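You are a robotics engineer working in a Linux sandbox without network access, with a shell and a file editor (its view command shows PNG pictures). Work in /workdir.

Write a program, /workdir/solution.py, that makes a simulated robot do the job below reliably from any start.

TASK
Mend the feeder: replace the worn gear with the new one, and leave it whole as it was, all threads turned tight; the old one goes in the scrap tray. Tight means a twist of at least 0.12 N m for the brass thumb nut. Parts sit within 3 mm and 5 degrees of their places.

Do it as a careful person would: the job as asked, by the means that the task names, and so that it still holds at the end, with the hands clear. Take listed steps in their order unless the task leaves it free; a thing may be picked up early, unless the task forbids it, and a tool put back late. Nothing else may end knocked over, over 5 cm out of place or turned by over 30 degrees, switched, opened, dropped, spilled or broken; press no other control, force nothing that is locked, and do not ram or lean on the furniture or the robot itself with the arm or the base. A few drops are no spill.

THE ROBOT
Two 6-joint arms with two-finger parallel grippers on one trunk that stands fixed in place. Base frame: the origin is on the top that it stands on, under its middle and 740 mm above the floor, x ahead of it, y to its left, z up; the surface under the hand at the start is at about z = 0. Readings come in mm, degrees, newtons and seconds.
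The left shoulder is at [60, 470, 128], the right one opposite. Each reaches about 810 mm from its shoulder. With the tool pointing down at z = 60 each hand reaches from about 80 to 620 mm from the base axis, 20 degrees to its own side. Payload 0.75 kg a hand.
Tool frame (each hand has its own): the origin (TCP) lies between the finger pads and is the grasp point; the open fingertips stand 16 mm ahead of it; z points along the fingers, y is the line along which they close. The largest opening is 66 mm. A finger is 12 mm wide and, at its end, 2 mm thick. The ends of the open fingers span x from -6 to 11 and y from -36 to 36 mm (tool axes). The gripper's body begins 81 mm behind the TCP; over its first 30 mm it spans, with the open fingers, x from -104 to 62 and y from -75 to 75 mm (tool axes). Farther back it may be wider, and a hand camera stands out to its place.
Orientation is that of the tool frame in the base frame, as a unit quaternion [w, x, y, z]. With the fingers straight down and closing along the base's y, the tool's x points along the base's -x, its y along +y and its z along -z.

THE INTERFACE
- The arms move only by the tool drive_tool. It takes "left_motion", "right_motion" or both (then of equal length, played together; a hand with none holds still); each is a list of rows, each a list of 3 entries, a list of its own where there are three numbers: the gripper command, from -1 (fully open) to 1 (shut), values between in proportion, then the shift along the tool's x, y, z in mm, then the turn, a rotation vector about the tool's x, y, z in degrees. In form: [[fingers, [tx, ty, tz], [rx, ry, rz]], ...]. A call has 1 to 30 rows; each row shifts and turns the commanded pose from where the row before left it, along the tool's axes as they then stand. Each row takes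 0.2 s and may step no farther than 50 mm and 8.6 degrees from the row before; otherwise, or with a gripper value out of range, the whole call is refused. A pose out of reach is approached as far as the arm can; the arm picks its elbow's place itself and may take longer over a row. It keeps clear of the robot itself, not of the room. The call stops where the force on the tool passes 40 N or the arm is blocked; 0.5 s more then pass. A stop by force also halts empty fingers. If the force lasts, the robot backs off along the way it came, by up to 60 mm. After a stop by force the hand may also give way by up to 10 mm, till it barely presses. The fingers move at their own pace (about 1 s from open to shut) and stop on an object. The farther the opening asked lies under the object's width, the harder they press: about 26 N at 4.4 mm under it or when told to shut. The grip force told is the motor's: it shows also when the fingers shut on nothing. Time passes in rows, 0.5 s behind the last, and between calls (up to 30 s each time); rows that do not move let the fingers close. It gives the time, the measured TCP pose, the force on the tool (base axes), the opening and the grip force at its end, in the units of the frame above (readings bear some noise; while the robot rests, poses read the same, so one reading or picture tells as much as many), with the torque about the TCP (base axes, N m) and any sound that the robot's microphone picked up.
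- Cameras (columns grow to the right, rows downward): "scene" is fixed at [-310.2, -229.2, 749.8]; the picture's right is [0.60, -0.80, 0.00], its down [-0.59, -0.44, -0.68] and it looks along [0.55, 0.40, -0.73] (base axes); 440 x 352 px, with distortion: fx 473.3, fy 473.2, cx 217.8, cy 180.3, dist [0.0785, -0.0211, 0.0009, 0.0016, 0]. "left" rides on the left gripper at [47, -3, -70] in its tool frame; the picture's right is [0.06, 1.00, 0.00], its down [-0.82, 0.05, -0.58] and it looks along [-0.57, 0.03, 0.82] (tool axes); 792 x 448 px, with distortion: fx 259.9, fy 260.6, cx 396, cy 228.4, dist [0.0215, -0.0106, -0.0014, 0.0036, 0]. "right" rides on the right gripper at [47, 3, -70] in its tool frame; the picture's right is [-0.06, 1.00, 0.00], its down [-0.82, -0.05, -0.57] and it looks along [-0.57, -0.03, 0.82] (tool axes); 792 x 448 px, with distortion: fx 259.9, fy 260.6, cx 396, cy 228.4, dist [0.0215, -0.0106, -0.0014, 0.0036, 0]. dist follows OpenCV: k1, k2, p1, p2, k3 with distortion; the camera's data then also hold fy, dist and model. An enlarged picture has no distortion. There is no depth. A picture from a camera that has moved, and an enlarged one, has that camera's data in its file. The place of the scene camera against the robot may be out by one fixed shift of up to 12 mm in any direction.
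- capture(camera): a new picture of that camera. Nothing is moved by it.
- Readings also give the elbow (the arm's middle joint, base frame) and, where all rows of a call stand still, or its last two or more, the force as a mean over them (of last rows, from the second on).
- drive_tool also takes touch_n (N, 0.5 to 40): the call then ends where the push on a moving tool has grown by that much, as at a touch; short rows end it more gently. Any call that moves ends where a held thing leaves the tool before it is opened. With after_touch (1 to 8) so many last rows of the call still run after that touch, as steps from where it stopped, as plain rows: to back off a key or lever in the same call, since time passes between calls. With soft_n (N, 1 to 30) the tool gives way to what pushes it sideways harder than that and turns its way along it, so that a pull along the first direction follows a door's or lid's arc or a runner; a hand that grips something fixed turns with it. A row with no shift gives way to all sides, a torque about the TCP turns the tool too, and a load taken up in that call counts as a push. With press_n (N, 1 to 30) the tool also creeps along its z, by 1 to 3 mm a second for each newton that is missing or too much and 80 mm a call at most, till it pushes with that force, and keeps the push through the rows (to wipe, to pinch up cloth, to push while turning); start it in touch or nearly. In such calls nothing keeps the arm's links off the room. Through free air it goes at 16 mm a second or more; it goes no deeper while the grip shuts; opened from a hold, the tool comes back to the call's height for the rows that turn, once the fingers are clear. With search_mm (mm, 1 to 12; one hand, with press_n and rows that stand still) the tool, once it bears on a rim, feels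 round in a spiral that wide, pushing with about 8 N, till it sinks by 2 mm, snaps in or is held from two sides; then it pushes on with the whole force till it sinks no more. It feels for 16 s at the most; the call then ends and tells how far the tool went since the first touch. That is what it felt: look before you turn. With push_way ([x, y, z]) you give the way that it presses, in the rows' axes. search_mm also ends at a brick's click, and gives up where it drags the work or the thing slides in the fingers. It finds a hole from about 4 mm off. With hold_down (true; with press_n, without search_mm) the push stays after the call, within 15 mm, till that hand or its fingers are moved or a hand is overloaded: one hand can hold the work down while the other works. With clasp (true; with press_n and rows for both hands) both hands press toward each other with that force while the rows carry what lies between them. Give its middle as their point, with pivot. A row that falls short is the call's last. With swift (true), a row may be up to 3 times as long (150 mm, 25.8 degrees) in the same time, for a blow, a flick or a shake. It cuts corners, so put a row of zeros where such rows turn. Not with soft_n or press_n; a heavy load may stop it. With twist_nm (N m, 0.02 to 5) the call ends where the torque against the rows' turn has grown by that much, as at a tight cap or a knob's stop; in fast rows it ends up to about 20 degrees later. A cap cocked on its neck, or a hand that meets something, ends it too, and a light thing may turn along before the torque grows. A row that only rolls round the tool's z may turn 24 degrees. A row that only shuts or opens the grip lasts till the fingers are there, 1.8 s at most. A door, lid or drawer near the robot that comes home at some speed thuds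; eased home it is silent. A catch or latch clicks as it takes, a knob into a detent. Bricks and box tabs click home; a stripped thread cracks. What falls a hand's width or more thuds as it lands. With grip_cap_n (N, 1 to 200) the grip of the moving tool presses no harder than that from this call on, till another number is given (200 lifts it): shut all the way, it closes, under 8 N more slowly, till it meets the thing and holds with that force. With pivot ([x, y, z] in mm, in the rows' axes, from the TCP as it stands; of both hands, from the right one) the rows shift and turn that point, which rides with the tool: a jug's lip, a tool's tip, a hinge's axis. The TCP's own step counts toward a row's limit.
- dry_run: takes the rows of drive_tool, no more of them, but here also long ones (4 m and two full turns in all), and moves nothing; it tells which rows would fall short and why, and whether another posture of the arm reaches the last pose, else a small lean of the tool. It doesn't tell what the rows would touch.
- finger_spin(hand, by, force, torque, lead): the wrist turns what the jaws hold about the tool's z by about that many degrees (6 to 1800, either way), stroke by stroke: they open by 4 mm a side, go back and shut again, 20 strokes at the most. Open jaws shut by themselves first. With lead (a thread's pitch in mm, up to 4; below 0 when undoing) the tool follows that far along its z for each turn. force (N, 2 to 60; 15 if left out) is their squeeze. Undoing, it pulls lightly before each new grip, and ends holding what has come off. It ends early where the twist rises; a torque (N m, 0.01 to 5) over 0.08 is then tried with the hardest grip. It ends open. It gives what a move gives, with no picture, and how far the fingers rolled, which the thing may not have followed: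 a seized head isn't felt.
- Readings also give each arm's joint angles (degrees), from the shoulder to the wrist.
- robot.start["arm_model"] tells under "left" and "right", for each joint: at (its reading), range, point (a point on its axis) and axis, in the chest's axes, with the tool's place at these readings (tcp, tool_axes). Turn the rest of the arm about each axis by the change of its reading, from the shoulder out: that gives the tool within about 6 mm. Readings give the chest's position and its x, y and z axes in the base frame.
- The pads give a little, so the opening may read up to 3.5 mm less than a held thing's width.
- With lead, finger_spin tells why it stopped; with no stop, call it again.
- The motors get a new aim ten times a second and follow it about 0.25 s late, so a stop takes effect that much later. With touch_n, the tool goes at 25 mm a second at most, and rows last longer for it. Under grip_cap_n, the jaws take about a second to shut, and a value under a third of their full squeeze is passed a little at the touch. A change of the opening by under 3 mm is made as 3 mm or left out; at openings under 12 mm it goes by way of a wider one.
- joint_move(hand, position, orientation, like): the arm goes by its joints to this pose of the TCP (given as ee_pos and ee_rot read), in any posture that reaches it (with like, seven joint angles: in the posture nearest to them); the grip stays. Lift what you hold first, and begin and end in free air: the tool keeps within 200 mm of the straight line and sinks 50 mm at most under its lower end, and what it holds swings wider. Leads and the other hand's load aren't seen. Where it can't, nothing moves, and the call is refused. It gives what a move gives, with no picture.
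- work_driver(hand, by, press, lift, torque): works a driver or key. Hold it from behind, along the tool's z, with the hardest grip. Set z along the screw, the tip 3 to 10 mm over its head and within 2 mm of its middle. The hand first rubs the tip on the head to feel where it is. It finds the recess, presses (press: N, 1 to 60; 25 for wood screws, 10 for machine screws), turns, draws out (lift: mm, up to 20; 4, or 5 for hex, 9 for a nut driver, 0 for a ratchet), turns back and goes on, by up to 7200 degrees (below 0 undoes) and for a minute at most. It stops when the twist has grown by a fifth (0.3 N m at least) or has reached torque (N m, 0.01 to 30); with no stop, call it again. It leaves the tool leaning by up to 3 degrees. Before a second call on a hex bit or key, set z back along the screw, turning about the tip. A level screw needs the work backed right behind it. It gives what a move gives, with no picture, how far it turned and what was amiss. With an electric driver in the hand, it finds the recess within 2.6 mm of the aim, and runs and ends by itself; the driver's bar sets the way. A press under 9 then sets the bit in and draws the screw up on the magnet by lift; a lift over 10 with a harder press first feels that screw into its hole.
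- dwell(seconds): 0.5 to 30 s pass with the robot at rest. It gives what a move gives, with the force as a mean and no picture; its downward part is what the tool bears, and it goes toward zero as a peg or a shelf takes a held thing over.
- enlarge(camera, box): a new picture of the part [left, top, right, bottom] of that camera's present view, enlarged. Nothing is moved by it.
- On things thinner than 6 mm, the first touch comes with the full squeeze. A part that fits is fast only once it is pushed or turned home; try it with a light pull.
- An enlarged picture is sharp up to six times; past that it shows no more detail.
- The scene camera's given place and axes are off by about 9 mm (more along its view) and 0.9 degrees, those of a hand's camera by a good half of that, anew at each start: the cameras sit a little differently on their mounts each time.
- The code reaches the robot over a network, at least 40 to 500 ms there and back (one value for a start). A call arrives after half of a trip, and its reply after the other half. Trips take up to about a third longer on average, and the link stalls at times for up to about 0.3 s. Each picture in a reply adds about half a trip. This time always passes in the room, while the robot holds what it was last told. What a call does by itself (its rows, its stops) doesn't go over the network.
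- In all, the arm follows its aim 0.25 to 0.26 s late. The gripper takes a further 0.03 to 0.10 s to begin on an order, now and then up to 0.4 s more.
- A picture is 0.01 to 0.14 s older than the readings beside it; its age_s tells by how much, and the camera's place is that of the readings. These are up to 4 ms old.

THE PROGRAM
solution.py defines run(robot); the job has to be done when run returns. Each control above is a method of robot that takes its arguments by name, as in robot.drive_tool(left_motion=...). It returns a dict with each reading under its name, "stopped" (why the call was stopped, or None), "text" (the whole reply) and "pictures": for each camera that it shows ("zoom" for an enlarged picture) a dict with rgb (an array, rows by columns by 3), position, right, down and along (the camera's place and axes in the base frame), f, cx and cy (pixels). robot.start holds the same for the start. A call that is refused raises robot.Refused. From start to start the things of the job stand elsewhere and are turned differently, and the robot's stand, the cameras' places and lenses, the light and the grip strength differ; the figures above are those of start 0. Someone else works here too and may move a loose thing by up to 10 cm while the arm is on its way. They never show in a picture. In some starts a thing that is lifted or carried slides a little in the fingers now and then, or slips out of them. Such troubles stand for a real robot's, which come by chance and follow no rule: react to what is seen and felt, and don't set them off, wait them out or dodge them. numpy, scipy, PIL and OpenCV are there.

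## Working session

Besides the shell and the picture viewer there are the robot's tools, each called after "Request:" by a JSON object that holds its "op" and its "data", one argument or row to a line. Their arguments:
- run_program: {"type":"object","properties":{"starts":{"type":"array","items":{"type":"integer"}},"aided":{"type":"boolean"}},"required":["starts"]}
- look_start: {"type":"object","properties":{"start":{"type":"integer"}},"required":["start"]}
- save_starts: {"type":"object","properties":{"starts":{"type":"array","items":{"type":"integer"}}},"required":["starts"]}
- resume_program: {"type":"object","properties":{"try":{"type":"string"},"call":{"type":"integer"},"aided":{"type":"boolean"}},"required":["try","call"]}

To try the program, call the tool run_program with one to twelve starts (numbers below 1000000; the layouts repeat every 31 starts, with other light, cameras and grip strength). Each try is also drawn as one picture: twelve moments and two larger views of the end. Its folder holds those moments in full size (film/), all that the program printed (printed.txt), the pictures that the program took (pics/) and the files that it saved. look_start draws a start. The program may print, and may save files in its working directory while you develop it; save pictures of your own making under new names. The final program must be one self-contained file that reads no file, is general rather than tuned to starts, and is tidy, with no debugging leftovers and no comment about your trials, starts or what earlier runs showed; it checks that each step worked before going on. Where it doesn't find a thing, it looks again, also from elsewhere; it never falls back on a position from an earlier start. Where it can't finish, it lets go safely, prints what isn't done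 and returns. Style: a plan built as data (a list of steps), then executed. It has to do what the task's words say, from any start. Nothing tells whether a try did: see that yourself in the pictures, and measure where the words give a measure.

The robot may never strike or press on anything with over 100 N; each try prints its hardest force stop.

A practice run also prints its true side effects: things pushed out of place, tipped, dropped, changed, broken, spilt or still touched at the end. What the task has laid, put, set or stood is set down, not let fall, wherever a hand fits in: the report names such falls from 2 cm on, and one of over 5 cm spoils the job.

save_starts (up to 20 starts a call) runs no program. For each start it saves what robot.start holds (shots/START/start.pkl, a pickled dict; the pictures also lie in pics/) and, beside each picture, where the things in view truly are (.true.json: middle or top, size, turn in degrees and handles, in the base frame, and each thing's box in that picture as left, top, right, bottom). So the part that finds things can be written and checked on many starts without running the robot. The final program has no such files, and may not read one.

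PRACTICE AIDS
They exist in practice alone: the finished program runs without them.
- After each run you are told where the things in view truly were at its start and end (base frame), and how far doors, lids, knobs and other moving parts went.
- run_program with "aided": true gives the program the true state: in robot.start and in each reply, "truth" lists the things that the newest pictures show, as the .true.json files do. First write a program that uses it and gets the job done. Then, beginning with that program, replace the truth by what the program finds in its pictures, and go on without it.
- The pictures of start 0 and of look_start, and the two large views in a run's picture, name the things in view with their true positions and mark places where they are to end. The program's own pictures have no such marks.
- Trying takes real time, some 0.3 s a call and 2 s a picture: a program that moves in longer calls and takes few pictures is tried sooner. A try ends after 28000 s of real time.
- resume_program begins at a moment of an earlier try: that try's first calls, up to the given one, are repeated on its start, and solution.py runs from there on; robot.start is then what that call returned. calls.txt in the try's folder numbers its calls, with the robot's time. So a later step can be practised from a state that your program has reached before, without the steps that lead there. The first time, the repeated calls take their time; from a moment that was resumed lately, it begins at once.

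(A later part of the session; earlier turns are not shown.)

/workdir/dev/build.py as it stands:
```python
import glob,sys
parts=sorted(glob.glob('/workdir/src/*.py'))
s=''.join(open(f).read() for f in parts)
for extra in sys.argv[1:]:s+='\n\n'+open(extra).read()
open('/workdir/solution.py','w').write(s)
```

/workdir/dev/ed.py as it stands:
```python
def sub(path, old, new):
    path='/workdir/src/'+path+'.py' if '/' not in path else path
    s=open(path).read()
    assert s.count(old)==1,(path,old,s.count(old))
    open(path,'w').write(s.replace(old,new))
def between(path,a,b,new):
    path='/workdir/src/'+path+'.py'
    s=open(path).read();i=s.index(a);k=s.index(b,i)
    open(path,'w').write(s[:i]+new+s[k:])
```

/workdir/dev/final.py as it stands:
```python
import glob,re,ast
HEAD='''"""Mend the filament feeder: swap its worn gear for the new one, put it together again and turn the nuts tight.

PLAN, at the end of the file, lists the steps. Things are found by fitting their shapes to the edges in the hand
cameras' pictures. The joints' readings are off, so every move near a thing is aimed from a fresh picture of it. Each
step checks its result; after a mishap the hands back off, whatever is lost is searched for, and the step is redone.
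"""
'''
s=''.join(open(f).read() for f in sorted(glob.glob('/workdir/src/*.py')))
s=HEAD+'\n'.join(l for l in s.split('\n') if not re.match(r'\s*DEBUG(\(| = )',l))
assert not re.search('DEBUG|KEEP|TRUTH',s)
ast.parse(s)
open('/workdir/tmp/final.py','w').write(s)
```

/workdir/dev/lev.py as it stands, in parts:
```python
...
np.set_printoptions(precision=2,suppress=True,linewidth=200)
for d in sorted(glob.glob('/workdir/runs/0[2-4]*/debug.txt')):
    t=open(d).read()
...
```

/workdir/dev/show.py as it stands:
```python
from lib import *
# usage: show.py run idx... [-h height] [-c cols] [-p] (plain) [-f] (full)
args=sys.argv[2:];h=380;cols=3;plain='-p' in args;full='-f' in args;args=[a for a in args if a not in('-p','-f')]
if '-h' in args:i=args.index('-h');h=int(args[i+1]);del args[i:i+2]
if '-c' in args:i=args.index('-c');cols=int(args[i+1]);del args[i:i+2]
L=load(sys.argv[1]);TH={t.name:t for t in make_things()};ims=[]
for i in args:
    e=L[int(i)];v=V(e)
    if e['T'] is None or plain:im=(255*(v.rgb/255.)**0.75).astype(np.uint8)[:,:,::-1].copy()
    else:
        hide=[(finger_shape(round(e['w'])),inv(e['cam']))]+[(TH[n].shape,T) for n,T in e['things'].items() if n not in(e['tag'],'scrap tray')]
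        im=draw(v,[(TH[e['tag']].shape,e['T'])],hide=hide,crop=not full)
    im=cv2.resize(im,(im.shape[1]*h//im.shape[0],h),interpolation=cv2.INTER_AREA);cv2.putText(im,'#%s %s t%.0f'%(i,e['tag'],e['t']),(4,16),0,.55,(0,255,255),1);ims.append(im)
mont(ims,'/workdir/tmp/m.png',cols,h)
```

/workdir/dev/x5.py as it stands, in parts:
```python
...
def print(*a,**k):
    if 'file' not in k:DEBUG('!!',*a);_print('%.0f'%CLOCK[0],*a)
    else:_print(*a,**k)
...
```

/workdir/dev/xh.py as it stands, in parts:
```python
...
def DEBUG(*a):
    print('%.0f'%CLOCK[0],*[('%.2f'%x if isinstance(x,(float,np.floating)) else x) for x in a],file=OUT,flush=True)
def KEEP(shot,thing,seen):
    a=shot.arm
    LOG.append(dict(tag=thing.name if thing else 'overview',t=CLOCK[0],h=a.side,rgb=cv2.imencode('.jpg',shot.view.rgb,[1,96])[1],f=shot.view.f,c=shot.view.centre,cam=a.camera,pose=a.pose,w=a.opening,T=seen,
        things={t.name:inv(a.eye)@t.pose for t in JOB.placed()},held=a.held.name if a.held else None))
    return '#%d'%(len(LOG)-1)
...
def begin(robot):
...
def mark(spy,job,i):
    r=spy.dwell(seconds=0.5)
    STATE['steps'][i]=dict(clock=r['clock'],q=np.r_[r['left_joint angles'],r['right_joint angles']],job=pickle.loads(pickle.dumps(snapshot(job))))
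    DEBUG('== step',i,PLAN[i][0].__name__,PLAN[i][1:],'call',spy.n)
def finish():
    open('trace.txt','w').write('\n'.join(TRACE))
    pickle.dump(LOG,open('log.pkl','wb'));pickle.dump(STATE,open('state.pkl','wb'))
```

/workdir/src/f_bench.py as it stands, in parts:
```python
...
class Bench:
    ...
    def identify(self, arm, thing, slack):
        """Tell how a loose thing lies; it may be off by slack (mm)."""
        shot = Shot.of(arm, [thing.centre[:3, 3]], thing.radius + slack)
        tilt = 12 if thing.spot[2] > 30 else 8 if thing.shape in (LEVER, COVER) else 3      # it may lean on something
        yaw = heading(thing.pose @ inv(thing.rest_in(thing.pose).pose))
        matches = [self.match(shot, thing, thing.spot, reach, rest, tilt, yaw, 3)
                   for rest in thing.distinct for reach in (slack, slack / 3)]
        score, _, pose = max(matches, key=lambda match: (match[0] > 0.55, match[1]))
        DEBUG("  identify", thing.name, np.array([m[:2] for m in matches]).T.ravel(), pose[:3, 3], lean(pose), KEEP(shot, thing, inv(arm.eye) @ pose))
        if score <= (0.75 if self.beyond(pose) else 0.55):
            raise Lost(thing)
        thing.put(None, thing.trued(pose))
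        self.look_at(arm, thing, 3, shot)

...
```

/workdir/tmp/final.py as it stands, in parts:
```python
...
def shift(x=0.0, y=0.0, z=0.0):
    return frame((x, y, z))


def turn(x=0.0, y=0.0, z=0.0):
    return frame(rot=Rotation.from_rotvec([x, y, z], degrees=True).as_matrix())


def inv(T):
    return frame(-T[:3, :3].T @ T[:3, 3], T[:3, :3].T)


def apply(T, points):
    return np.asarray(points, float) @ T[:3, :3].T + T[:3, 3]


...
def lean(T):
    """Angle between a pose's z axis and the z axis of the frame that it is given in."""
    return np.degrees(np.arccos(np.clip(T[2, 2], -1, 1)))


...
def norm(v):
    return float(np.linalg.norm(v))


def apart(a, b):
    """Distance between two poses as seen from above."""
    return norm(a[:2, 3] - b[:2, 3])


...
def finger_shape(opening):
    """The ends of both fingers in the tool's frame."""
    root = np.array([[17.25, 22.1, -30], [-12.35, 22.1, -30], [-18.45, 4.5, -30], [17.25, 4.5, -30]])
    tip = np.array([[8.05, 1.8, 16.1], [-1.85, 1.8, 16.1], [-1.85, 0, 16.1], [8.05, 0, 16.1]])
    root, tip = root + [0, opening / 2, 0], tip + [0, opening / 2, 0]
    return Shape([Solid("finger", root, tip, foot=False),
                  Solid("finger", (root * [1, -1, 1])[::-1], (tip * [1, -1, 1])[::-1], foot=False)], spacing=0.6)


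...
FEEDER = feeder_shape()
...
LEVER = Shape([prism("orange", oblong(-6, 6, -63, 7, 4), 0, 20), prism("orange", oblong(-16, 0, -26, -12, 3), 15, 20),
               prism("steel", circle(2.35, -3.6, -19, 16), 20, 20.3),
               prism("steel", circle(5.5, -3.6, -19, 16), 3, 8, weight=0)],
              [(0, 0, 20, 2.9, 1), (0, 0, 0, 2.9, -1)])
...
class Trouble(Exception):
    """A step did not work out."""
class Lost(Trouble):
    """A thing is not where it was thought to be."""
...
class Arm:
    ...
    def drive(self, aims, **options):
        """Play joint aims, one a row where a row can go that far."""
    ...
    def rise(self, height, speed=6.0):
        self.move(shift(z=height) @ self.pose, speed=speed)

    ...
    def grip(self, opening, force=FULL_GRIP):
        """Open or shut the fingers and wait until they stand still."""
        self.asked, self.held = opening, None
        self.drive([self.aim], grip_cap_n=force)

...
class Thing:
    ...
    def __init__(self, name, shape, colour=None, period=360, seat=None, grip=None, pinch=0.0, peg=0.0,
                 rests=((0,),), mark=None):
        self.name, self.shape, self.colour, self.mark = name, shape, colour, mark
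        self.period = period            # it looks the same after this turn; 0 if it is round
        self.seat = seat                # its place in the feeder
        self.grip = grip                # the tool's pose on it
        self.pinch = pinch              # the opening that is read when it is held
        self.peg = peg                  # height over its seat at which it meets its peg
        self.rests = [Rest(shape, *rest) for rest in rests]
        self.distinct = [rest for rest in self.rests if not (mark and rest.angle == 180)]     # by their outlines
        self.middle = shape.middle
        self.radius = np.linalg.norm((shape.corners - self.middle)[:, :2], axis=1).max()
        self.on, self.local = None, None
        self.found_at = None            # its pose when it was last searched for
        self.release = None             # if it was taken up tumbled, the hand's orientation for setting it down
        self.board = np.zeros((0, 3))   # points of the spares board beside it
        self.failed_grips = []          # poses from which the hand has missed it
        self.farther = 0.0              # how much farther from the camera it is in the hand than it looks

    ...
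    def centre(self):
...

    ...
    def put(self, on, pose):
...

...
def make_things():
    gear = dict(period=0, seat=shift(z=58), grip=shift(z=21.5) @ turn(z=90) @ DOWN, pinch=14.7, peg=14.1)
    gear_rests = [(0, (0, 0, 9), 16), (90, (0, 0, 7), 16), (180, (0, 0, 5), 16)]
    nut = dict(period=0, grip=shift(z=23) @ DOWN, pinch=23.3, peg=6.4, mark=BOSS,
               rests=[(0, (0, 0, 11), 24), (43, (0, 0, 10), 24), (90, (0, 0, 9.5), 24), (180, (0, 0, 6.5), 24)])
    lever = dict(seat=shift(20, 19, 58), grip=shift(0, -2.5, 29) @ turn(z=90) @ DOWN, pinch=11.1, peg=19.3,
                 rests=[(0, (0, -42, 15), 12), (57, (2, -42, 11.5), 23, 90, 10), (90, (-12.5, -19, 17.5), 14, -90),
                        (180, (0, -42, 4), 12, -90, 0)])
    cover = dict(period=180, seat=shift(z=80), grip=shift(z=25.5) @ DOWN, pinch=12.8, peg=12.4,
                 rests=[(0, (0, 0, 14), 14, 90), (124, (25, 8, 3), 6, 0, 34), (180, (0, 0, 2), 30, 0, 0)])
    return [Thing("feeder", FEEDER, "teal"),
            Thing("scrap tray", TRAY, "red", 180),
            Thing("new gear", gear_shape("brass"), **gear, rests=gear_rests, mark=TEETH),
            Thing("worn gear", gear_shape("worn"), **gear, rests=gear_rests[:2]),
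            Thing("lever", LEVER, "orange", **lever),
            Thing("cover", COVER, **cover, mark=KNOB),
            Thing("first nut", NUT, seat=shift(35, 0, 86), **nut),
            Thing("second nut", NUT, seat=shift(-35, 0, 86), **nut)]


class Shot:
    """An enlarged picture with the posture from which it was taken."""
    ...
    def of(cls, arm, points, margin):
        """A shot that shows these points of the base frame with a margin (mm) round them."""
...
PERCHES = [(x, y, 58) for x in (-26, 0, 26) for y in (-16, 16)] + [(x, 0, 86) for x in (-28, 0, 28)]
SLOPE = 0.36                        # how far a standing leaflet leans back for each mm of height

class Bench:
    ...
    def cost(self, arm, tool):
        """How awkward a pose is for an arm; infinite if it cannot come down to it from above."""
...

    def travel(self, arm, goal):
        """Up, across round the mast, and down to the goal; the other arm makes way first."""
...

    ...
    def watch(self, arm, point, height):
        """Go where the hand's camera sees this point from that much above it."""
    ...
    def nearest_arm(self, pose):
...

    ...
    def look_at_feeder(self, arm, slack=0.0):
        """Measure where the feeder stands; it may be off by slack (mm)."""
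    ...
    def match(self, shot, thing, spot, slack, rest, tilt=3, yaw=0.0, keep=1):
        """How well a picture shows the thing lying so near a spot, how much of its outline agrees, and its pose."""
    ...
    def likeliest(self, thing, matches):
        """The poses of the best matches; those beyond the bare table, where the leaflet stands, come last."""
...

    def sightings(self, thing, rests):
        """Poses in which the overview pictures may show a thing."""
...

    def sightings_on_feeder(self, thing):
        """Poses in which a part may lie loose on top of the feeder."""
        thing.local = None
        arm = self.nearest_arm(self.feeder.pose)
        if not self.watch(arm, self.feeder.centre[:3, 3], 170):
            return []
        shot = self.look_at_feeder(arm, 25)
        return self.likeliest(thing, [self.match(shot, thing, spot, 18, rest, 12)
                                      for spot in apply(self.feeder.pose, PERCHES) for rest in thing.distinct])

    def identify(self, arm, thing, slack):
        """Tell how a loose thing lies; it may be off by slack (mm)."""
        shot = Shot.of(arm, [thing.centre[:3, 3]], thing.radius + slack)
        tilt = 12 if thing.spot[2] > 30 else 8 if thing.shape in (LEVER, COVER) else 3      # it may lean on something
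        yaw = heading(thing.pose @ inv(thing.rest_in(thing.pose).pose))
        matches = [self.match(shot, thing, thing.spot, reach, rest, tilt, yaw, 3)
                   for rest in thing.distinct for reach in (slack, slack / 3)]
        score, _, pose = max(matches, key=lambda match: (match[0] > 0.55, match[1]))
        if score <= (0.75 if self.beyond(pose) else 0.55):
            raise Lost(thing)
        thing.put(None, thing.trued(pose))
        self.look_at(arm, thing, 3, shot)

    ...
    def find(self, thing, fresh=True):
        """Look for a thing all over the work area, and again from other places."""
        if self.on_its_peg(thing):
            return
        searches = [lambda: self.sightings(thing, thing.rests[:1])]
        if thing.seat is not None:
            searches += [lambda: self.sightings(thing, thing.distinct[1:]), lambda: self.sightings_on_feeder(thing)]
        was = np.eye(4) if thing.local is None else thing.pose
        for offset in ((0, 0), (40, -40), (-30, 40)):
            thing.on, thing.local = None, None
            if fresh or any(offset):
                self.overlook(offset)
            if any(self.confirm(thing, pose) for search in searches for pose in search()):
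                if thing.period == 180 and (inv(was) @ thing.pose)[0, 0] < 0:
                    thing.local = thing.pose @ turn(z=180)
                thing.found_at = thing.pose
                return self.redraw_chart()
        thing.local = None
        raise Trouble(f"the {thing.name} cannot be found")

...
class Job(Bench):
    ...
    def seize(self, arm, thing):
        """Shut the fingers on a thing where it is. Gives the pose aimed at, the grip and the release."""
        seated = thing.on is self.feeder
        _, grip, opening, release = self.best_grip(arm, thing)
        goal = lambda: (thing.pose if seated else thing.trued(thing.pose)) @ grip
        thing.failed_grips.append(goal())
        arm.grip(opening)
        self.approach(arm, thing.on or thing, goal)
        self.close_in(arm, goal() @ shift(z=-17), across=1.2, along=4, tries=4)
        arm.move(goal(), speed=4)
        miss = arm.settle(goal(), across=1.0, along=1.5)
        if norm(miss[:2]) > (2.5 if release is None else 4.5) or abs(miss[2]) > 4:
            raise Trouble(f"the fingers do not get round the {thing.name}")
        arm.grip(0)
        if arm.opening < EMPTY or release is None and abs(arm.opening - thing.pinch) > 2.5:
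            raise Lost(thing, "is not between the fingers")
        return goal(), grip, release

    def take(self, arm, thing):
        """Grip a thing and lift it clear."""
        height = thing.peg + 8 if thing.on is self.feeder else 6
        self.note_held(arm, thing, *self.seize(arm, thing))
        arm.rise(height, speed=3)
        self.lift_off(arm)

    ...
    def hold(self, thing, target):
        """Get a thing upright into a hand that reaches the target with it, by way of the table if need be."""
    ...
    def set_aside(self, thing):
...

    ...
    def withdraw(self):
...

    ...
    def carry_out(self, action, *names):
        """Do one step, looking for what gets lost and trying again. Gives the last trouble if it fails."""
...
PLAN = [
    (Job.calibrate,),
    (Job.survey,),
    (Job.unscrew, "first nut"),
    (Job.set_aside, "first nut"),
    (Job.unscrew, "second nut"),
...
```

View /workdir/tmp/m.png

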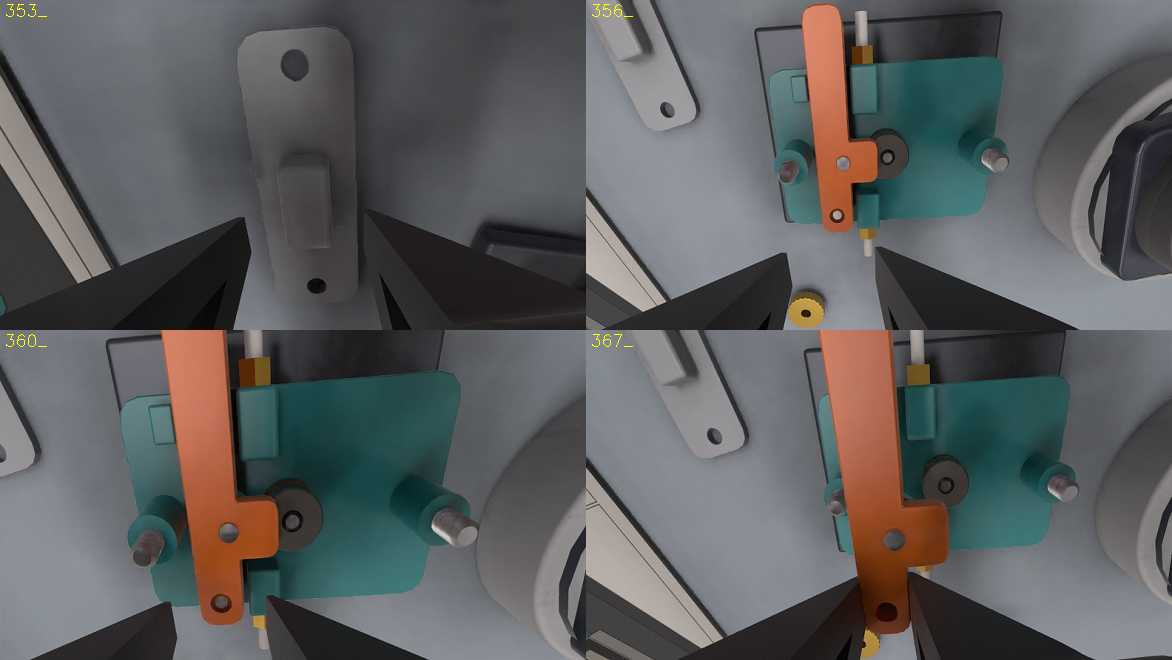

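```bash
cd /workdir && cp -r src tmp/src_ctx10a && cp tmp/final.py tmp/final_047.py && PYTHONPATH=dev python3 - <<'EOF'
from ed import *
sub('e_see','''                 rests=((0,),), mark=None):''','''                 rests=((0,),), ends=(), mark=None):''')
sub('e_see','''        self.middle = shape.middle
        self.radius''','''        self.rests += [Rest(shape, *end) for end in ends]       # it stands on an end only against something
        self.tumbles = [Rest(shape, angle, spin=spin) for angle, step in TUMBLES for spin in range(-45, period - 45, step)]
        self.middle = shape.middle
        self.radius''')
sub('e_see','''in the tool's frame


class Rest:''','''in the tool's frame
TUMBLES = [(25, 60), (50, 36), (75, 30), (105, 30), (130, 36), (155, 60)]        # tips, and steps of spin, all round


class Rest:''')
sub('e_see','''                        (180, (0, -42, 4), 12, -90, 0)])''','''                        (180, (0, -42, 4), 12, -90, 0)],
                 ends=[(90, (0, -2, 10), 12), (90, (0, -54, 10), 12, 180)])''')
sub('e_see','''(180, (0, 0, 2), 30, 0, 0)])''','''(180, (0, 0, 2), 30, 0, 0)],
                 ends=[(90, (33, 0, 3), 30, 90)])''')
sub('f_bench','''SLOPE = 0.36 ''','''PROPS = [(0, 0, 58), (65, 0, 5), (-65, 0, 5), (0, 50, 5), (0, -50, 5)]      # where a long part may lean on the feeder
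SLOPE = 0.36 ''')
between('f_bench','''    def sightings_on_feeder(self, thing):''','''    def identify(''','''    def sightings_at_feeder(self, thing, rests, spots, slack):
        """Poses in which a part may lie loose near these spots of the feeder."""
        thing.local = None
        arm = self.nearest_arm(self.feeder.pose)
        if not (rests and self.watch(arm, self.feeder.centre[:3, 3], 170)):
            return []
        self.look_at_feeder(arm, 25)
        shot = Shot.of(arm, apply(self.feeder.pose, FEEDER.corners), slack + 10)
        DEBUG("  at feeder", KEEP(shot, None, None))
        return self.likeliest(thing, [self.match(shot, thing, spot, slack, rest, 12)
                                      for spot in apply(self.feeder.pose, spots) for rest in rests])

''')
sub('f_bench','''        matches = [self.match(shot, thing, thing.spot, reach, rest, tilt, yaw, 3)
                   for rest in thing.distinct for reach in (slack, slack / 3)]
        score, _, pose = max(matches, key=lambda match: (match[0] > 0.55, match[1]))
''','''        matches = [self.match(shot, thing, thing.spot, reach, rest, tilt, yaw, 3)
                   for rest in thing.distinct for reach in (slack, slack / 3)]
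        if thing.seat is not None and apart(thing.centre, self.feeder.pose) < 90:
            matches += [self.match(shot, thing, thing.spot, slack / 2, rest, 12, yaw, 2) for rest in thing.tumbles]
        score, _, pose = max(matches, key=lambda match: (match[0] > 0.55, match[1]))
''')
sub('f_bench','''np.array([m[:2] for m in matches]).T.ravel(), pose''','''np.array([m[:2] for m in sorted(matches,key=lambda m:-m[1])[:6]]).T.ravel(), pose''')
sub('f_bench','''            searches += [lambda: self.sightings(thing, thing.distinct[1:]), lambda: self.sightings_on_feeder(thing)]
''','''            searches += [lambda: self.sightings(thing, thing.distinct[1:]),
                         lambda: self.sightings_at_feeder(thing, thing.distinct, PERCHES, 18),
                         lambda: self.sightings_at_feeder(thing, thing.tumbles, PROPS, 45)]
''')
sub('f_bench','''if thing.period == 180 and (inv(was) @ thing.pose)[0, 0] < 0:''','''if thing.period == 180 and lean(thing.pose) < 20 and (inv(was) @ thing.pose)[0, 0] < 0:''')
sub('g_job','''            raise Lost(thing, "is not between the fingers")
''','''            raise Lost(thing, "is not between the fingers")
        if apart(arm.pose, goal()) > norm(miss[:2]) + 5:
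            raise Trouble(f"the fingers slide along the {thing.name} as they shut")
''')
sub('g_job','''        height = thing.peg + 8 if thing.on is self.feeder else 6
''','''        height = thing.peg + 8 if thing.on is self.feeder else 6
        if thing.on is None and apart(thing.centre, self.feeder.pose) < 75:
            height = max(height, FEEDER.corners[:, 2].max() - thing.spot[2])
''')
EOF
cat > dev/x11.py <<'EOF'
# dev only: drop one part over the feeder again and again, and recover it
def truth_of(arm,key):
    r=arm.robot.capture(camera=arm.side)
    return [(t['centre'],t['yaw'],t['tilt']) for t in r.get('truth',[]) if key in t['name'] and 'centre' in t]
def run(robot):
  spy,job,first=begin(robot)
  try:
    name=PLAN[first][1];thing=job.things[name];rng=np.random.default_rng(int(CLOCK[0]*10)+SEED)
    for k in range(ROUNDS):
        mark(spy,job,first)
        def drop(job,thing):
            arm=job.hold(thing,job.feeder.pose@thing.seat)
            dx,dy=rng.uniform(-1,1,2)*[30,22];z=rng.uniform(100,150)
            spins=[s for s in rng.permutation(12)*30 if job.cost(arm,job.feeder.pose@shift(dx,dy,z)@turn(z=s)@shift(*-thing.middle*[1,1,0])@inv(thing.local))<30]
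            job.travel(arm,job.feeder.pose@shift(dx,dy,z)@turn(z=spins[0])@shift(*-thing.middle*[1,1,0])@inv(thing.local))
            if thing.shape is LEVER and rng.random()<.6:arm.drive([arm.aim]*3,grip_cap_n=1)
            DEBUG('!! DROP',name,dx,dy,z)
            pose=thing.pose;arm.grip(arm.opening+8);thing.put(None,pose)
            arm.rise(30);DEBUG('   truth',truth_of(arm,name.split()[-1]))
        if job.carry_out(drop,name):print('cannot drop');return
        t0=time.process_time();c0=CLOCK[0];done=[]
        def again(job,thing):
            if not done:done.append(1);raise Lost(thing,'was dropped')
            DEBUG('   found',thing.centre[:3,3],'lean',lean(thing.pose),'from feeder',(inv(job.feeder.pose)@thing.centre)[:3,3])
            job.set_aside(thing)
        bad=job.carry_out(again,name)
        print('round',k,'FAILED' if bad else 'ok','cpu %.0f'%(time.process_time()-t0),'s %.0f'%(CLOCK[0]-c0))
        if bad:return
    job.withdraw()
  except Exception:
    print(traceback.format_exc()[-700:])
  finally:finish()
SEED=0;ROUNDS=6
EOF
python3 dev/build.py dev/xh.py dev/x11.py && python3 -c "
import sys;sys.path.insert(0,'dev')
from lib import *
for t in make_things()[4:6]:
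    print(t.name,len(t.tumbles))
    for r in t.rests: print('  ',r.angle,len(r.grips),[round(lean(rel@inv(g))) for g,rel in r.grips])
"; grep -H "== step [67]" runs/04[456]*/debug.txt | sed 's/runs\///;s/\/debug.txt//' | head -60
```

```text
lever 56
   0 10 [0, 0, 0, 0, 0, 0, 0, 0, 0, 0]
   57 10 [8, 2, 0, 2, 10, 8, 2, 0, 2, 10]
   90 10 [14, 28, 44, 60, 78, 66, 48, 32, 18, 4]
   180 10 [140, 132, 128, 132, 140, 140, 132, 128, 132, 140]
   90 12 [12, 24, 36, 50, 62, 74, 48, 36, 26, 16, 6, 0]
   90 12 [12, 24, 36, 50, 62, 74, 48, 36, 26, 16, 6, 0]
cover 28
   0 10 [0, 0, 0, 0, 0, 0, 0, 0, 0, 0]
   124 10 [48, 42, 38, 42, 48, 48, 42, 38, 42, 48]
   180 10 [140, 132, 128, 134, 142, 140, 132, 128, 134, 142]
   90 12 [14, 24, 36, 48, 60, 68, 46, 36, 26, 16, 8, 2]
044_start72:334 == step 6 set_aside ('cover',) call 210
044_start72:366 == step 7 set_aside ('lever',) call 238
044_start73:338 == step 6 set_aside ('cover',) call 213
044_start73:372 == step 7 set_aside ('lever',) call 242
044_start74:387 == step 6 set_aside ('cover',) call 211
044_start74:424 == step 7 set_aside ('lever',) call 237
044_start75:512 == step 6 set_aside ('cover',) call 342
044_start75:552 == step 7 set_aside ('lever',) call 371
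044_start76:330 == step 6 set_aside ('cover',) call 211
044_start76:361 == step 7 set_aside ('lever',) call 238
044_start77:454 == step 6 set_aside ('cover',) call 327
044_start77:485 == step 7 set_aside ('lever',) call 354
044_start78:402 == step 6 set_aside ('cover',) call 225
044_start78:436 == step 7 set_aside ('lever',) call 249
044_start79:419 == step 6 set_aside ('cover',) call 220
044_start79:465 == step 7 set_aside ('lever',) call 252
044_start80:330 == step 6 set_aside ('cover',) call 207
044_start80:365 == step 7 set_aside ('lever',) call 236
044_start81:372 == step 6 set_aside ('cover',) call 225
044_start81:408 == step 7 set_aside ('lever',) call 254
044_start82:364 == step 6 set_aside ('cover',) call 222
044_start82:399 == step 7 set_aside ('lever',) call 251
044_start83:384 == step 6 set_aside ('cover',) call 211
044_start83:424 == step 7 set_aside ('lever',) call 239
045_start75:477 == step 6 set_aside ('cover',) call 304
045_start75:513 == step 7 set_aside ('lever',) call 328
045_start84:462 == step 6 set_aside ('cover',) call 322
045_start84:502 == step 7 set_aside ('lever',) call 353
045_start85:430 == step 6 set_aside ('cover',) call 215
045_start85:466 == step 7 set_aside ('lever',) call 240
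045_start86:489 == step 6 set_aside ('cover',) call 350
045_start86:521 == step 7 set_aside ('lever',) call 377
045_start87:477 == step 6 set_aside ('cover',) call 303
045_start87:520 == step 7 set_aside ('lever',) call 336
045_start88:439 == step 6 set_aside ('cover',) call 244
045_start88:476 == step 7 set_aside ('lever',) call 271
045_start90:420 == step 6 set_aside ('cover',) call 238
045_start90:454 == step 7 set_aside ('lever',) call 264
045_start91:463 == step 6 set_aside ('cover',) call 216
045_start91:500 == step 7 set_aside ('lever',) call 240
045_start92:349 == step 6 set_aside ('cover',) call 220
045_start92:379 == step 7 set_aside ('lever',) call 246
045_start93:518 == step 6 set_aside ('cover',) call 312
045_start93:564 == step 7 set_aside ('lever',) call 339
045_start94:488 == step 6 set_aside ('cover',) call 240
045_start94:580 == step 7 set_aside ('lever',) call 282
045_start95:394 == step 6 set_aside ('cover',) call 245
045_start95:426 == step 7 set_aside ('lever',) call 272
046_start85:409 == step 6 set_aside ('cover',) call 213
046_start85:444 == step 7 set_aside ('lever',) call 237
046_start96:398 == step 6 set_aside ('cover',) call 209
046_start96:437 == step 7 set_aside ('lever',) call 236
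```

Request:
{"op": "resume_program", "data": {
  "try": "045_start90",
  "call": 264,
  "aided": true
}}

```text
start 90: the program ran to its end; ended at 1741 s after 553 calls; force stops 0; side effects: none; picture: runs/048_start90/film.png
truly, at the start (base frame, mm): filament feeder middle [135.0, -25.0, 46.0], turned 126.0 degrees; idler lever middle [134.0, -8.0, 68.0], turned 126.0 degrees; feeder cover middle [135.0, -25.0, 89.0], turned 126.0 degrees; brass thumb nut middle [156.0, -54.0, 93.0], turned 126.0 degrees; brass thumb nut middle [115.0, 3.0, 93.0], turned 126.0 degrees; scrap tray top [16.0, 193.0, 4.0], turned 77.0 degrees; spares board middle [126.0, -229.0, 8.0], turned 74.0 degrees; scrap tray middle [16.0, 193.0, 11.0], turned 77.0 degrees
truly, at the end (base frame, mm): filament feeder middle [136.0, -27.0, 46.0], turned 122.0 degrees; new gear middle [99.0, -172.0, 16.0], turned -163.0 degrees; idler lever middle [133.0, -140.0, 9.0], turned 137.0 degrees; feeder cover middle [12.0, -203.0, 9.0], turned 91.0 degrees; brass thumb nut middle [48.0, -121.0, 7.0], turned -18.0 degrees; brass thumb nut middle [195.0, 89.0, 7.0], turned -67.0 degrees; worn gear middle [136.0, -26.0, 65.0], turned 126.0 degrees; scrap tray top [16.0, 193.0, 4.0], turned 77.0 degrees; spares board middle [123.0, -233.0, 8.0], turned 75.0 degrees; scrap tray middle [16.0, 193.0, 11.0], turned 77.0 degrees; feeder leaflet middle [-218.0, 125.0, 133.0], turned 94.0 degrees
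resume /workdir/runs/045_start90/state.pkl 7 0.0
Trouble: the lever was dropped.
Trouble: the fingers slide along the lever as they shut.
Trouble: the lever is not to be seen.
Trouble: the lever is not to be seen.
round 0 ok cpu 123 s 346
Trouble: the lever was dropped.
round 1 ok cpu 46 s 113
Trouble: the lever was dropped.
Trouble: the lever is not to be seen.
round 2 ok cpu 171 s 341
Trouble: the lever was dropped.
round 3 ok cpu 9 s 45
Trouble: the lever is not between the fingers.
Trouble: the lever is not between the fingers.
Trouble: the fingers do not get round the lever.
Trouble: the lever is not between the fingers.
Trouble: the lever is not between the fingers.
Trouble: the lever is not between the fingers.
cannot drop
```

```bash
cd /workdir && grep -v -E "overview|lower|settle|route" runs/048_start90/debug.txt | cut -c1-215
```

```text
456 == step 7 set_aside ('lever',) call 1
456   grip cost 5.05 slant 0.00 rest 0 to False room 1.95
461   feeder 25 0.94 [-2.23 -0.35  0.57 -0.01  0.66 -0.06] at [150.66 -31.77   0.57] #0
463   feeder 0 0.94 [ 0.55 -0.34  0.13 -0.03  0.08  0.06] at [148.71 -27.57   0.18] #1
471   take lever [-0.   -0.64 -0.68  0.45 -0.09  0.05] 0.30
472   opening 10.60
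476   in hand lever 0.83 [ 0.12 -0.07  0.82 -0.17 -0.14 -0.84] #2
481 !! DROP lever -5.53 12.05 112.95
484    truth [([129.0, -43.0, 70.0], -161.0, 62)]
519   feeder 25 0.89 [ 0.67 -0.75 -1.   -0.01 -0.33 -0.06] at [148.58 -26.2   -1.  ] #9
519   at feeder #10
519   sighting lever 0.96 [123.73 -66.55  57.52] -164.26 61.93
519   sighting lever 0.62 [141.26 -17.57  79.7 ] 164.12 172.99
532   identify lever [  0.96   0.96   0.95   0.94   0.94   0.94 187.01 182.53 176.29 174.45 174.45 174.42] [124.1  -66.42  57.11] 62.57 #11
532   lever 3 0.95 [-0.07  0.04 -0.03  0.06  0.08 -0.1 ] at [124.1  -66.43  57.02] #12
557   lever 10 0.93 [ 0.26 -0.23 -0.14  0.01  0.16  0.1 ] at [123.9  -66.21  57.25] #13
557    found [142.01 -45.06  68.95] lean 62.32 from feeder [-10.06  14.86  68.95]
557   grip cost 205.18 slant 13.86 rest 57 to 2.04 room 3.06
563   lever 25 0.95 [ 0.75 -0.23 -0.67 -0.12  0.64  0.04] at [123.01 -65.85  57.63] #14
566   lever 6 0.88 [-0.19  0.6  -0.65 -0.04  0.05  0.21] at [122.47 -66.06  56.93] #15
574   take lever [ 0.28 -0.24 -0.16  0.28 -0.3   0.04] -0.20
575   opening 11.20
580    found [140.54 -45.02  68.88] lean 61.77 from feeder [-9.28 16.11 68.89]
580   grip cost 245.45 slant 13.70 rest 57 to 10.18 room 1.77
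585   lever 25 0.39 [ 1.41  5.05 -3.92 -3.26  1.74 -1.92] at [117.31 -69.03  54.19] #16
617   sighting lever 0.64 [139.07 -48.16  -4.39] -27.14 3.75
622   identify lever [ 0.7   0.67  0.59  0.63  0.58  0.56 63.86 56.41 45.17 44.4  41.2  39.64] [134.67 -15.97  44.09] 49.04 #23
622   lever 3 0.90 [-0.27  0.23  0.5   0.05 -0.12 -0.06] at [134.77 -16.07  44.68] #24
643   lever 10 0.54 [-2.79 -7.42  1.6  -1.51  1.09  1.63] at [130.93 -23.13  43.75] #25
643    found [124.21 -52.3   39.78] lean 48.84 from feeder [-7.17 33.86 39.78]
643   grip cost 183.47 slant 60.04 rest 0 to 0.00 room 5.84
664   lever 25 0.26 [-19.63  18.26  -5.26   0.76  -0.69  -1.04] at [117.37  -6.28  60.44] #26
686   feeder 25 0.86 [ 0.02  0.45  0.07 -0.09  0.04  0.01] at [149.22 -29.     0.07] #27
686   lever 12 0.13 [-10.77   1.05  -3.42  -0.01   0.02   7.27] at [126.72 -31.5   54.57] #28
714   sighting lever 0.64 [138.83 -48.85  -5.63] -26.83 3.59
719   identify lever [ 0.67  0.63  0.59  0.64  0.59  0.55 59.09 45.5  38.2  37.17 33.51 26.03] [136.23 -16.19  42.11] 54.25 #35
719   lever 3 0.88 [-0.32  0.22  0.42  0.05 -0.09 -0.09] at [136.3  -16.28  42.67] #36
739   lever 10 0.71 [-4.51 -7.31  2.77 -0.64  0.66  0.47] at [132.23 -24.29  43.62] #37
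744   feeder 25 0.86 [-0.05 -0.88 -0.8  -0.01 -0.08 -0.04] at [149.45 -28.73  -0.8 ] #38
744   at feeder #39
744   sighting lever 0.67 [132.36 -18.79  66.99] 73.02 90.01
758   identify lever [  1.     1.     1.     1.     0.78   0.73 217.   216.95 216.93 216.9  113.48  90.43] [119.36 -71.31  53.69] 31.56 #40
758   lever 3 1.00 [-0.   -0.03 -0.01 -0.11 -0.01  0.05] at [119.37 -71.28  53.69] #41
783   lever 10 0.96 [ 0.51 -0.63  0.18 -0.07  0.17  0.1 ] at [119.16 -70.72  54.26] #42
783    found [135.49 -51.74  71.15] lean 31.57 from feeder [-11.73  23.31  71.16]
783   grip cost 78.51 slant 31.57 rest 0 to False room 4.03
789   lever 25 0.98 [ 1.59  0.76 -0.59  0.46 -0.48  0.07] at [117.31 -70.83  54.09] #43
795   lever 6 0.95 [-0.02 -0.74 -0.45 -0.11 -0.53 -0.17] at [117.44 -69.98  53.96] #44
808   take lever [ 0.61 -0.03 -0.36  0.55  0.04  0.04] -4.30
810   opening 11.20
815   in hand lever 0.83 [-0.35 -0.12  0.07 -0.47 -0.85 -0.  ] #45
815   place lever 13.20 (array([96., 72.]), np.float64(150.0))
820   room 25.59 #46
820   in hand lever 0.86 [ 0.01 -0.04  0.18 -0.37  0.06 -0.05] #47
825   down lever [114.12  91.74   1.22] 0.56
829   lever 5 0.95 [ 0.04  0.17 -0.22  0.43  0.38 -0.1 ] at [95.95 69.38  1.18] #48
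831 == step 7 set_aside ('lever',) call 161
831   grip cost 22.25 slant 0.00 rest 0 to False room 21.73
842   lever 25 0.99 [ 5.61  1.97 -1.2  -0.1  -0.13 -0.1 ] at [90.11 70.47 -0.04] #49
844   lever 6 0.96 [-0.29 -0.1  -0.36 -0.05 -0.07  0.04] at [90.41 70.41 -0.39] #50
857   take lever [ 0.59 -0.12 -0.58 -0.08 -0.06 -0.17] -3.50
858   opening 11.20
861   in hand lever 0.88 [-0.26  0.08  0.01 -0.24 -0.11 -0.41] #51
870 !! DROP lever -3.32 -9.15 128.51
873    truth [([159.0, -29.0, 68.0], -62.0, 0)]
910   feeder 25 0.90 [ 0.21 -0.01  0.06  0.05  0.08  0.12] at [149.41 -29.53   0.05] #58
910   at feeder #59
910   sighting lever 1.00 [200.07 -23.78  56.62] -63.52 1.24
910   sighting lever 0.56 [149.37 -48.66  77.44] -63.62 179.31
928   identify lever [  0.96   0.96   0.7    0.71   0.71   0.64 138.77 138.77  73.15  61.7   61.7   55.97] [198.84 -23.48  58.51] 0.65 #60
928   lever 3 1.00 [ 0.2   0.09 -0.14 -0.06 -0.03 -0.03] at [199.01 -23.62  58.58] #61
952   lever 10 0.97 [-0.78 -0.06  0.15 -0.04 -0.02  0.04] at [198.61 -22.95  58.73] #62
952    found [171.33 -30.94  68.93] lean 0.11 from feeder [-13.03 -17.7   68.93]
952   grip cost 8.76 slant 0.00 rest 0 to False room 9.02
959   lever 25 1.00 [-0.24  0.27 -0.6   0.18 -0.01 -0.03] at [198.74 -22.61  58.13] #63
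964   lever 6 0.98 [-0.25  0.05  0.33  0.12 -0.08 -0.04] at [198.68 -22.36  58.46] #64
966   take lever [-0.71  0.44 -1.4   0.04  0.14  0.2 ] 3.90
967   opening 11.20
972   in hand lever 0.93 [ 0.41  0.09 -0.03  0.17  0.47  0.72] #65
972   place lever 24.96 (array([96., 72.]), np.float64(-90.00000000000001))
975   room 21.58 #66
975   in hand lever 0.91 [-0.08 -0.07  0.03  0.18 -0.06  0.01] #67
981   down lever [70.17 77.86  1.29] 0.44
986   lever 5 0.98 [-0.02  0.41 -0.5   0.6  -0.09  0.4 ] at [98.7  72.79  0.89] #68
988 == step 7 set_aside ('lever',) call 238
988   grip cost 18.69 slant 0.00 rest 0 to False room 17.54
998   lever 25 0.97 [-0.28 -5.64 -0.41  0.22 -0.12 -0.02] at [93.07 73.04  0.42] #69
1000   lever 6 0.93 [-0.07  0.06 -0.34 -0.16 -0.07 -0.15] at [93.13 73.11  0.08] #70
1006   take lever [ 0.75  0.25  0.77 -0.69 -0.2  -0.15] 1.00
1007   opening 11.00
1009   in hand lever 0.88 [ 0.24  0.04 -0.39  0.05 -0.48 -0.51] #71
1021 !! DROP lever -2.28 -17.71 122.41
1025    truth [([162.0, -30.0, 74.0], 32.0, 12)]
1058   sighting lever 0.62 [182.23  12.11   1.89] 26.50 0.03
1068   identify lever [  0.     0.     0.     0.24   0.     0.    -0.    -6.34 -13.48 -15.17 -23.54 -23.56] [138.46 -47.39  26.04] 180.00 #78
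1068   sighting lever 0.80 [214.21 -31.57   7.04] -102.57 89.93
1068   sighting lever 0.68 [187.    16.45   7.17] 25.88 57.16
1098   identify lever [ 0.69  0.67  0.66  0.63  0.66  0.67 62.19 59.25 58.21 55.94 55.9  54.98] [194.06 -26.74   9.75] 73.03 #79
1098   lever 3 0.93 [-0.21 -0.05  0.14  0.06  0.07  0.07] at [194.09 -26.87   9.98] #80
1127   lever 10 0.83 [-1.76 -3.18 -1.73 -0.67 -0.58  0.24] at [194.74 -23.95  12.68] #81
1127    found [177.94 -14.48  35.92] lean 73.01 from feeder [ -2.3  -31.83  35.92]
1127   grip cost 430.19 slant 37.77 rest 90 to 14.00 room -2.89
1135   lever 25 0.15 [-18.02 -11.25  -9.11  -4.52  -3.57   1.67] at [206.02 -13.98  30.22] #82
1168   sighting lever 0.66 [182.62  13.17   1.94] 26.54 0.07
1177   identify lever [ 0.5   0.42  0.51  0.29  0.28  0.   23.41 16.42 15.62  4.99 -3.34 -7.49] [159.6  -26.54  22.99] 132.61 #89
1177   sighting lever 0.81 [214.8  -30.36   6.54] 107.11 90.01
1177   sighting lever 0.66 [187.36  17.31   7.65] 25.87 57.17
1211   identify lever [ 0.66  0.66  0.62  0.65  0.62  0.63 59.75 56.09 53.56 53.46 52.73 52.55] [178.66  -7.5    9.72] 57.15 #90
1211   lever 3 0.85 [ 0.28  0.03  0.27 -0.   -0.   -0.01] at [178.59  -7.49  10.03] #91
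1236   lever 10 0.02 [ 2.22  7.36 -3.13  1.83 -0.    1.22] at [178.34   0.81  10.18] #92
1247   identify lever [ 0.34  0.    0.    0.27  0.29  0.2   9.81 -0.   -0.   -2.06 -2.5  -2.82] [168.01 -36.34   3.86] 0.82 #93
1280   feeder 25 0.74 [-0.21  0.35  0.28  0.01 -0.07 -0.09] at [149.26 -29.21   0.28] #94
1280   at feeder #95
1280   sighting lever 1.00 [164.08  -6.    69.23] 30.56 11.44
1297   identify lever [  0.99   0.99   0.99   0.71   0.7    0.8  174.71 174.71 162.12  90.21  87.18  86.35] [163.58  -5.16  69.42] 11.07 #96
1297   lever 3 0.99 [-0.02  0.03  0.11  0.08 -0.    0.01] at [163.56  -5.16  69.53] #97
1325   lever 10 1.00 [-0.25  0.59  0.37  0.41 -0.02  0.06] at [163.09  -4.85  70.01] #98
1325    found [173.85 -32.73  74.33] lean 11.56 from feeder [-15.24 -19.18  74.33]
1325   grip cost 8.95 slant 11.56 rest 0 to False room 9.10
1335   lever 25 0.99 [-1.71 -0.93 -0.25  0.3   0.48  0.16] at [162.05  -6.46  69.57] #99
1337   lever 6 0.95 [ 0.53  0.8   0.61  0.04  0.12 -0.02] at [162.17  -5.63  70.33] #100
1344   take lever [-0.21  0.68 -0.89  0.36  0.01 -0.08] -5.60
1345   opening 10.60
1349   in hand lever 0.60 [-5.54 -0.24 -2.96  0.03  1.94 -0.95] #101
1349   place lever 17.63 (array([ 204., -132.]), np.float64(150.0))
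1355   room 19.99 #102
1355   in hand lever 0.73 [-1.   -0.06  1.31  0.   -0.7  -0.24] #103
1362   down lever [ 222.51 -110.46    1.49] 1.28
1366   lever 5 0.95 [-0.32 -1.25 -2.85  1.19  0.12 -0.48] at [ 205.06 -130.67   -1.18] #104
1367 == step 7 set_aside ('lever',) call 351
1367   grip cost 18.95 slant 0.00 rest 0 to False room 16.27
1371   lever 25 1.00 [-0.21  0.31  0.69  0.2   0.13  0.01] at [ 205.09 -131.04   -0.49] #105
1374   lever 6 0.97 [ 0.27  0.12  0.07 -0.04  0.01 -0.04] at [ 204.79 -131.01   -0.42] #106
1377   take lever [-0.34 -0.12 -0.63 -0.21  0.19  0.04] 3.30
1378   opening 11.20
1380   in hand lever 0.85 [-0.09 -0.07  0.03  0.09  0.34 -0.21] #107
1386 !! DROP lever -15.86 17.29 134.35
1389    truth [([139.0, -135.0, 9.0], 142.0, 79)]
1421   sighting lever 0.67 [ 150.06 -110.89    3.3 ] 12.29 0.77
1427   identify lever [  0.94   0.94   0.6    0.6    0.42   0.42 151.12 151.12  40.24  40.24 -22.21 -22.21] [ 137.45 -110.32    6.44] 83.60 #114
1427   lever 3 0.93 [-0.04 -0.04  0.01 -0.01 -0.1  -0.15] at [ 137.46 -110.35    6.48] #115
1434   lever 10 0.95 [-0.99 -0.08 -0.47 -0.11 -1.01 -0.11] at [ 136.88 -110.3     7.41] #116
1434    found [ 148.66 -135.68   18.79] lean 82.53 from feeder [-90.75  55.19  18.79]
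1437 == step 7 set_aside ('lever',) call 388
1437   grip cost 226.15 slant 40.78 rest 90 to 78.00 room 11.60
1446   lever 25 0.63 [-1.03  0.76 -0.39 -0.08 -0.28  0.08] at [ 136.27 -109.43    8.22] #117
1449   lever 6 0.79 [ 0.01  0.06  0.11  0.1  -0.12 -0.03] at [ 136.38 -109.36    8.22] #118
1457   take lever [ 0.74  0.33  0.81  0.3  -0.08  0.24] 2.20
1458   opening 0.00
1496   sighting lever 0.61 [ 154.71 -112.68   -1.71] 10.55 0.75
1502   identify lever [  0.93   0.93   0.54   0.54   0.42   0.42 147.28 147.28  18.2   18.2  -21.11 -21.11] [ 138.38 -110.74    6.51] 84.42 #125
1502   lever 3 0.93 [-0.04 -0.04  0.   -0.02 -0.07 -0.15] at [ 138.38 -110.78    6.55] #126
1508   lever 10 0.93 [-0.98  0.08 -0.68 -0.15 -0.59 -0.25] at [ 137.58 -110.58    7.43] #127
1508   grip cost 267.46 slant 24.62 rest 90 to 48.00 room 5.02
1517   lever 25 0.69 [ 0.58  0.04  2.23  0.01 -0.11 -0.2 ] at [ 139.86 -110.45    7.09] #128
1519   lever 6 0.66 [-0.05  0.68 -0.37  0.07 -0.16 -0.16] at [ 139.44 -109.8     6.97] #129
1524   take lever [-0.48 -0.21  0.32  0.15  0.5   0.  ] 7.80
1525   opening 0.00
1557   sighting lever 0.58 [ 153.89 -114.83   -1.24] 12.37 0.81
1563   identify lever [  0.87   0.87   0.49   0.49   0.4    0.4  126.25 126.25  -3.18  -3.18 -25.17 -25.17] [ 138.15 -112.12    6.11] 86.89 #136
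1563   lever 3 0.88 [-0.11 -0.08  0.02 -0.02 -0.18 -0.19] at [ 138.17 -112.17    6.23] #137
1570   lever 10 0.80 [-0.9   0.02 -0.4  -0.01 -0.36 -0.1 ] at [ 137.7  -112.05    7.09] #138
1570   grip cost 261.62 slant 30.65 rest 90 to 14.00 room 3.57
1579   lever 25 0.63 [ 2.97 -2.76 -6.85  1.78 -0.03 -0.78] at [ 131.39 -115.93    4.19] #139
1582   lever 6 0.52 [-0.39 -0.4   0.39 -0.92 -0.11 -0.73] at [ 131.77 -116.22    4.67] #140
1589   take lever [-2.18 -1.32 -4.26 -0.92  0.27  0.56] 28.40
1593   grip cost 196.22 slant 11.57 rest 90 to 44.00 room 7.07
1598   lever 25 0.84 [-4.68  0.55  0.54 -1.98 -1.06 -0.11] at [ 131.87 -114.79    9.18] #141
1600   lever 6 0.65 [ 1.72  0.17 -0.75 -0.06  0.06 -0.27] at [ 131.29 -115.03    7.41] #142
1608   take lever [-0.1  -0.74  0.44  0.21  0.3  -0.32] -0.60
1609   opening 0.00
1645   sighting lever 0.61 [ 144.21 -118.18    3.33] 14.05 1.51
1652   identify lever [  0.97   0.97   0.49   0.49   0.49   0.49 105.39 105.39  -2.44  -2.44  -2.5   -2.5 ] [ 131.64 -115.26    1.91] 80.98 #149
1652   lever 3 0.97 [ 0.01 -0.02  0.02 -0.   -0.17 -0.09] at [ 131.66 -115.27    1.9 ] #150
1657   lever 10 0.97 [-2.38 -0.11 -0.01 -0.11 -0.19 -0.07] at [ 131.26 -115.18    4.25] #151
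1657   grip cost 160.95 slant 8.94 rest 90 to 18.00 room 7.58
1665   lever 25 0.75 [-5.89 -1.89  0.16 -0.19 -0.01 -0.31] at [ 130.61 -116.54   10.25] #152
1668   lever 6 0.69 [ 0.05  0.24 -0.22 -0.56  0.22 -0.06] at [ 130.38 -116.33   10.14] #153
1676   take lever [ 0.49 -0.63 -0.22  0.2  -0.23 -0.09] -4.30
1677   opening 0.00
1710   sighting lever 0.58 [ 142.81 -117.7     3.88] 13.57 0.52
1716   identify lever [  0.98   0.98   0.55   0.55   0.49   0.49 105.28 105.28  18.78  18.78  -2.64  -2.64] [ 130.98 -114.77    1.67] 80.92 #160
1716   lever 3 0.98 [-0.01 -0.03  0.02 -0.03 -0.17 -0.1 ] at [ 130.99 -114.79    1.69] #161
1721   lever 10 0.83 [-2.53 -0.6  -0.04 -0.03 -0.11 -0.02] at [ 130.57 -115.13    4.24] #162
1721   grip cost 229.54 slant 11.84 rest 90 to 32.00 room 9.19
1729   lever 25 0.78 [-5.88 -2.    0.36 -1.69  0.05 -0.25] at [ 130.1  -116.43   10.3 ] #163
1731   lever 6 0.68 [ 0.08  0.14 -0.25  0.04  0.03 -0.52] at [ 129.85 -116.34   10.17] #164
1740   take lever [ 0.25 -0.24  0.64 -0.01  0.73 -0.14] -2.90
1741   opening 0.00
```

```bash
cd /workdir/dev && python3 show.py 048_start90 11 16 23 25 79 81 114 116 117 118 149 152 -c 4 -h 290
```

```text
(no output)
```

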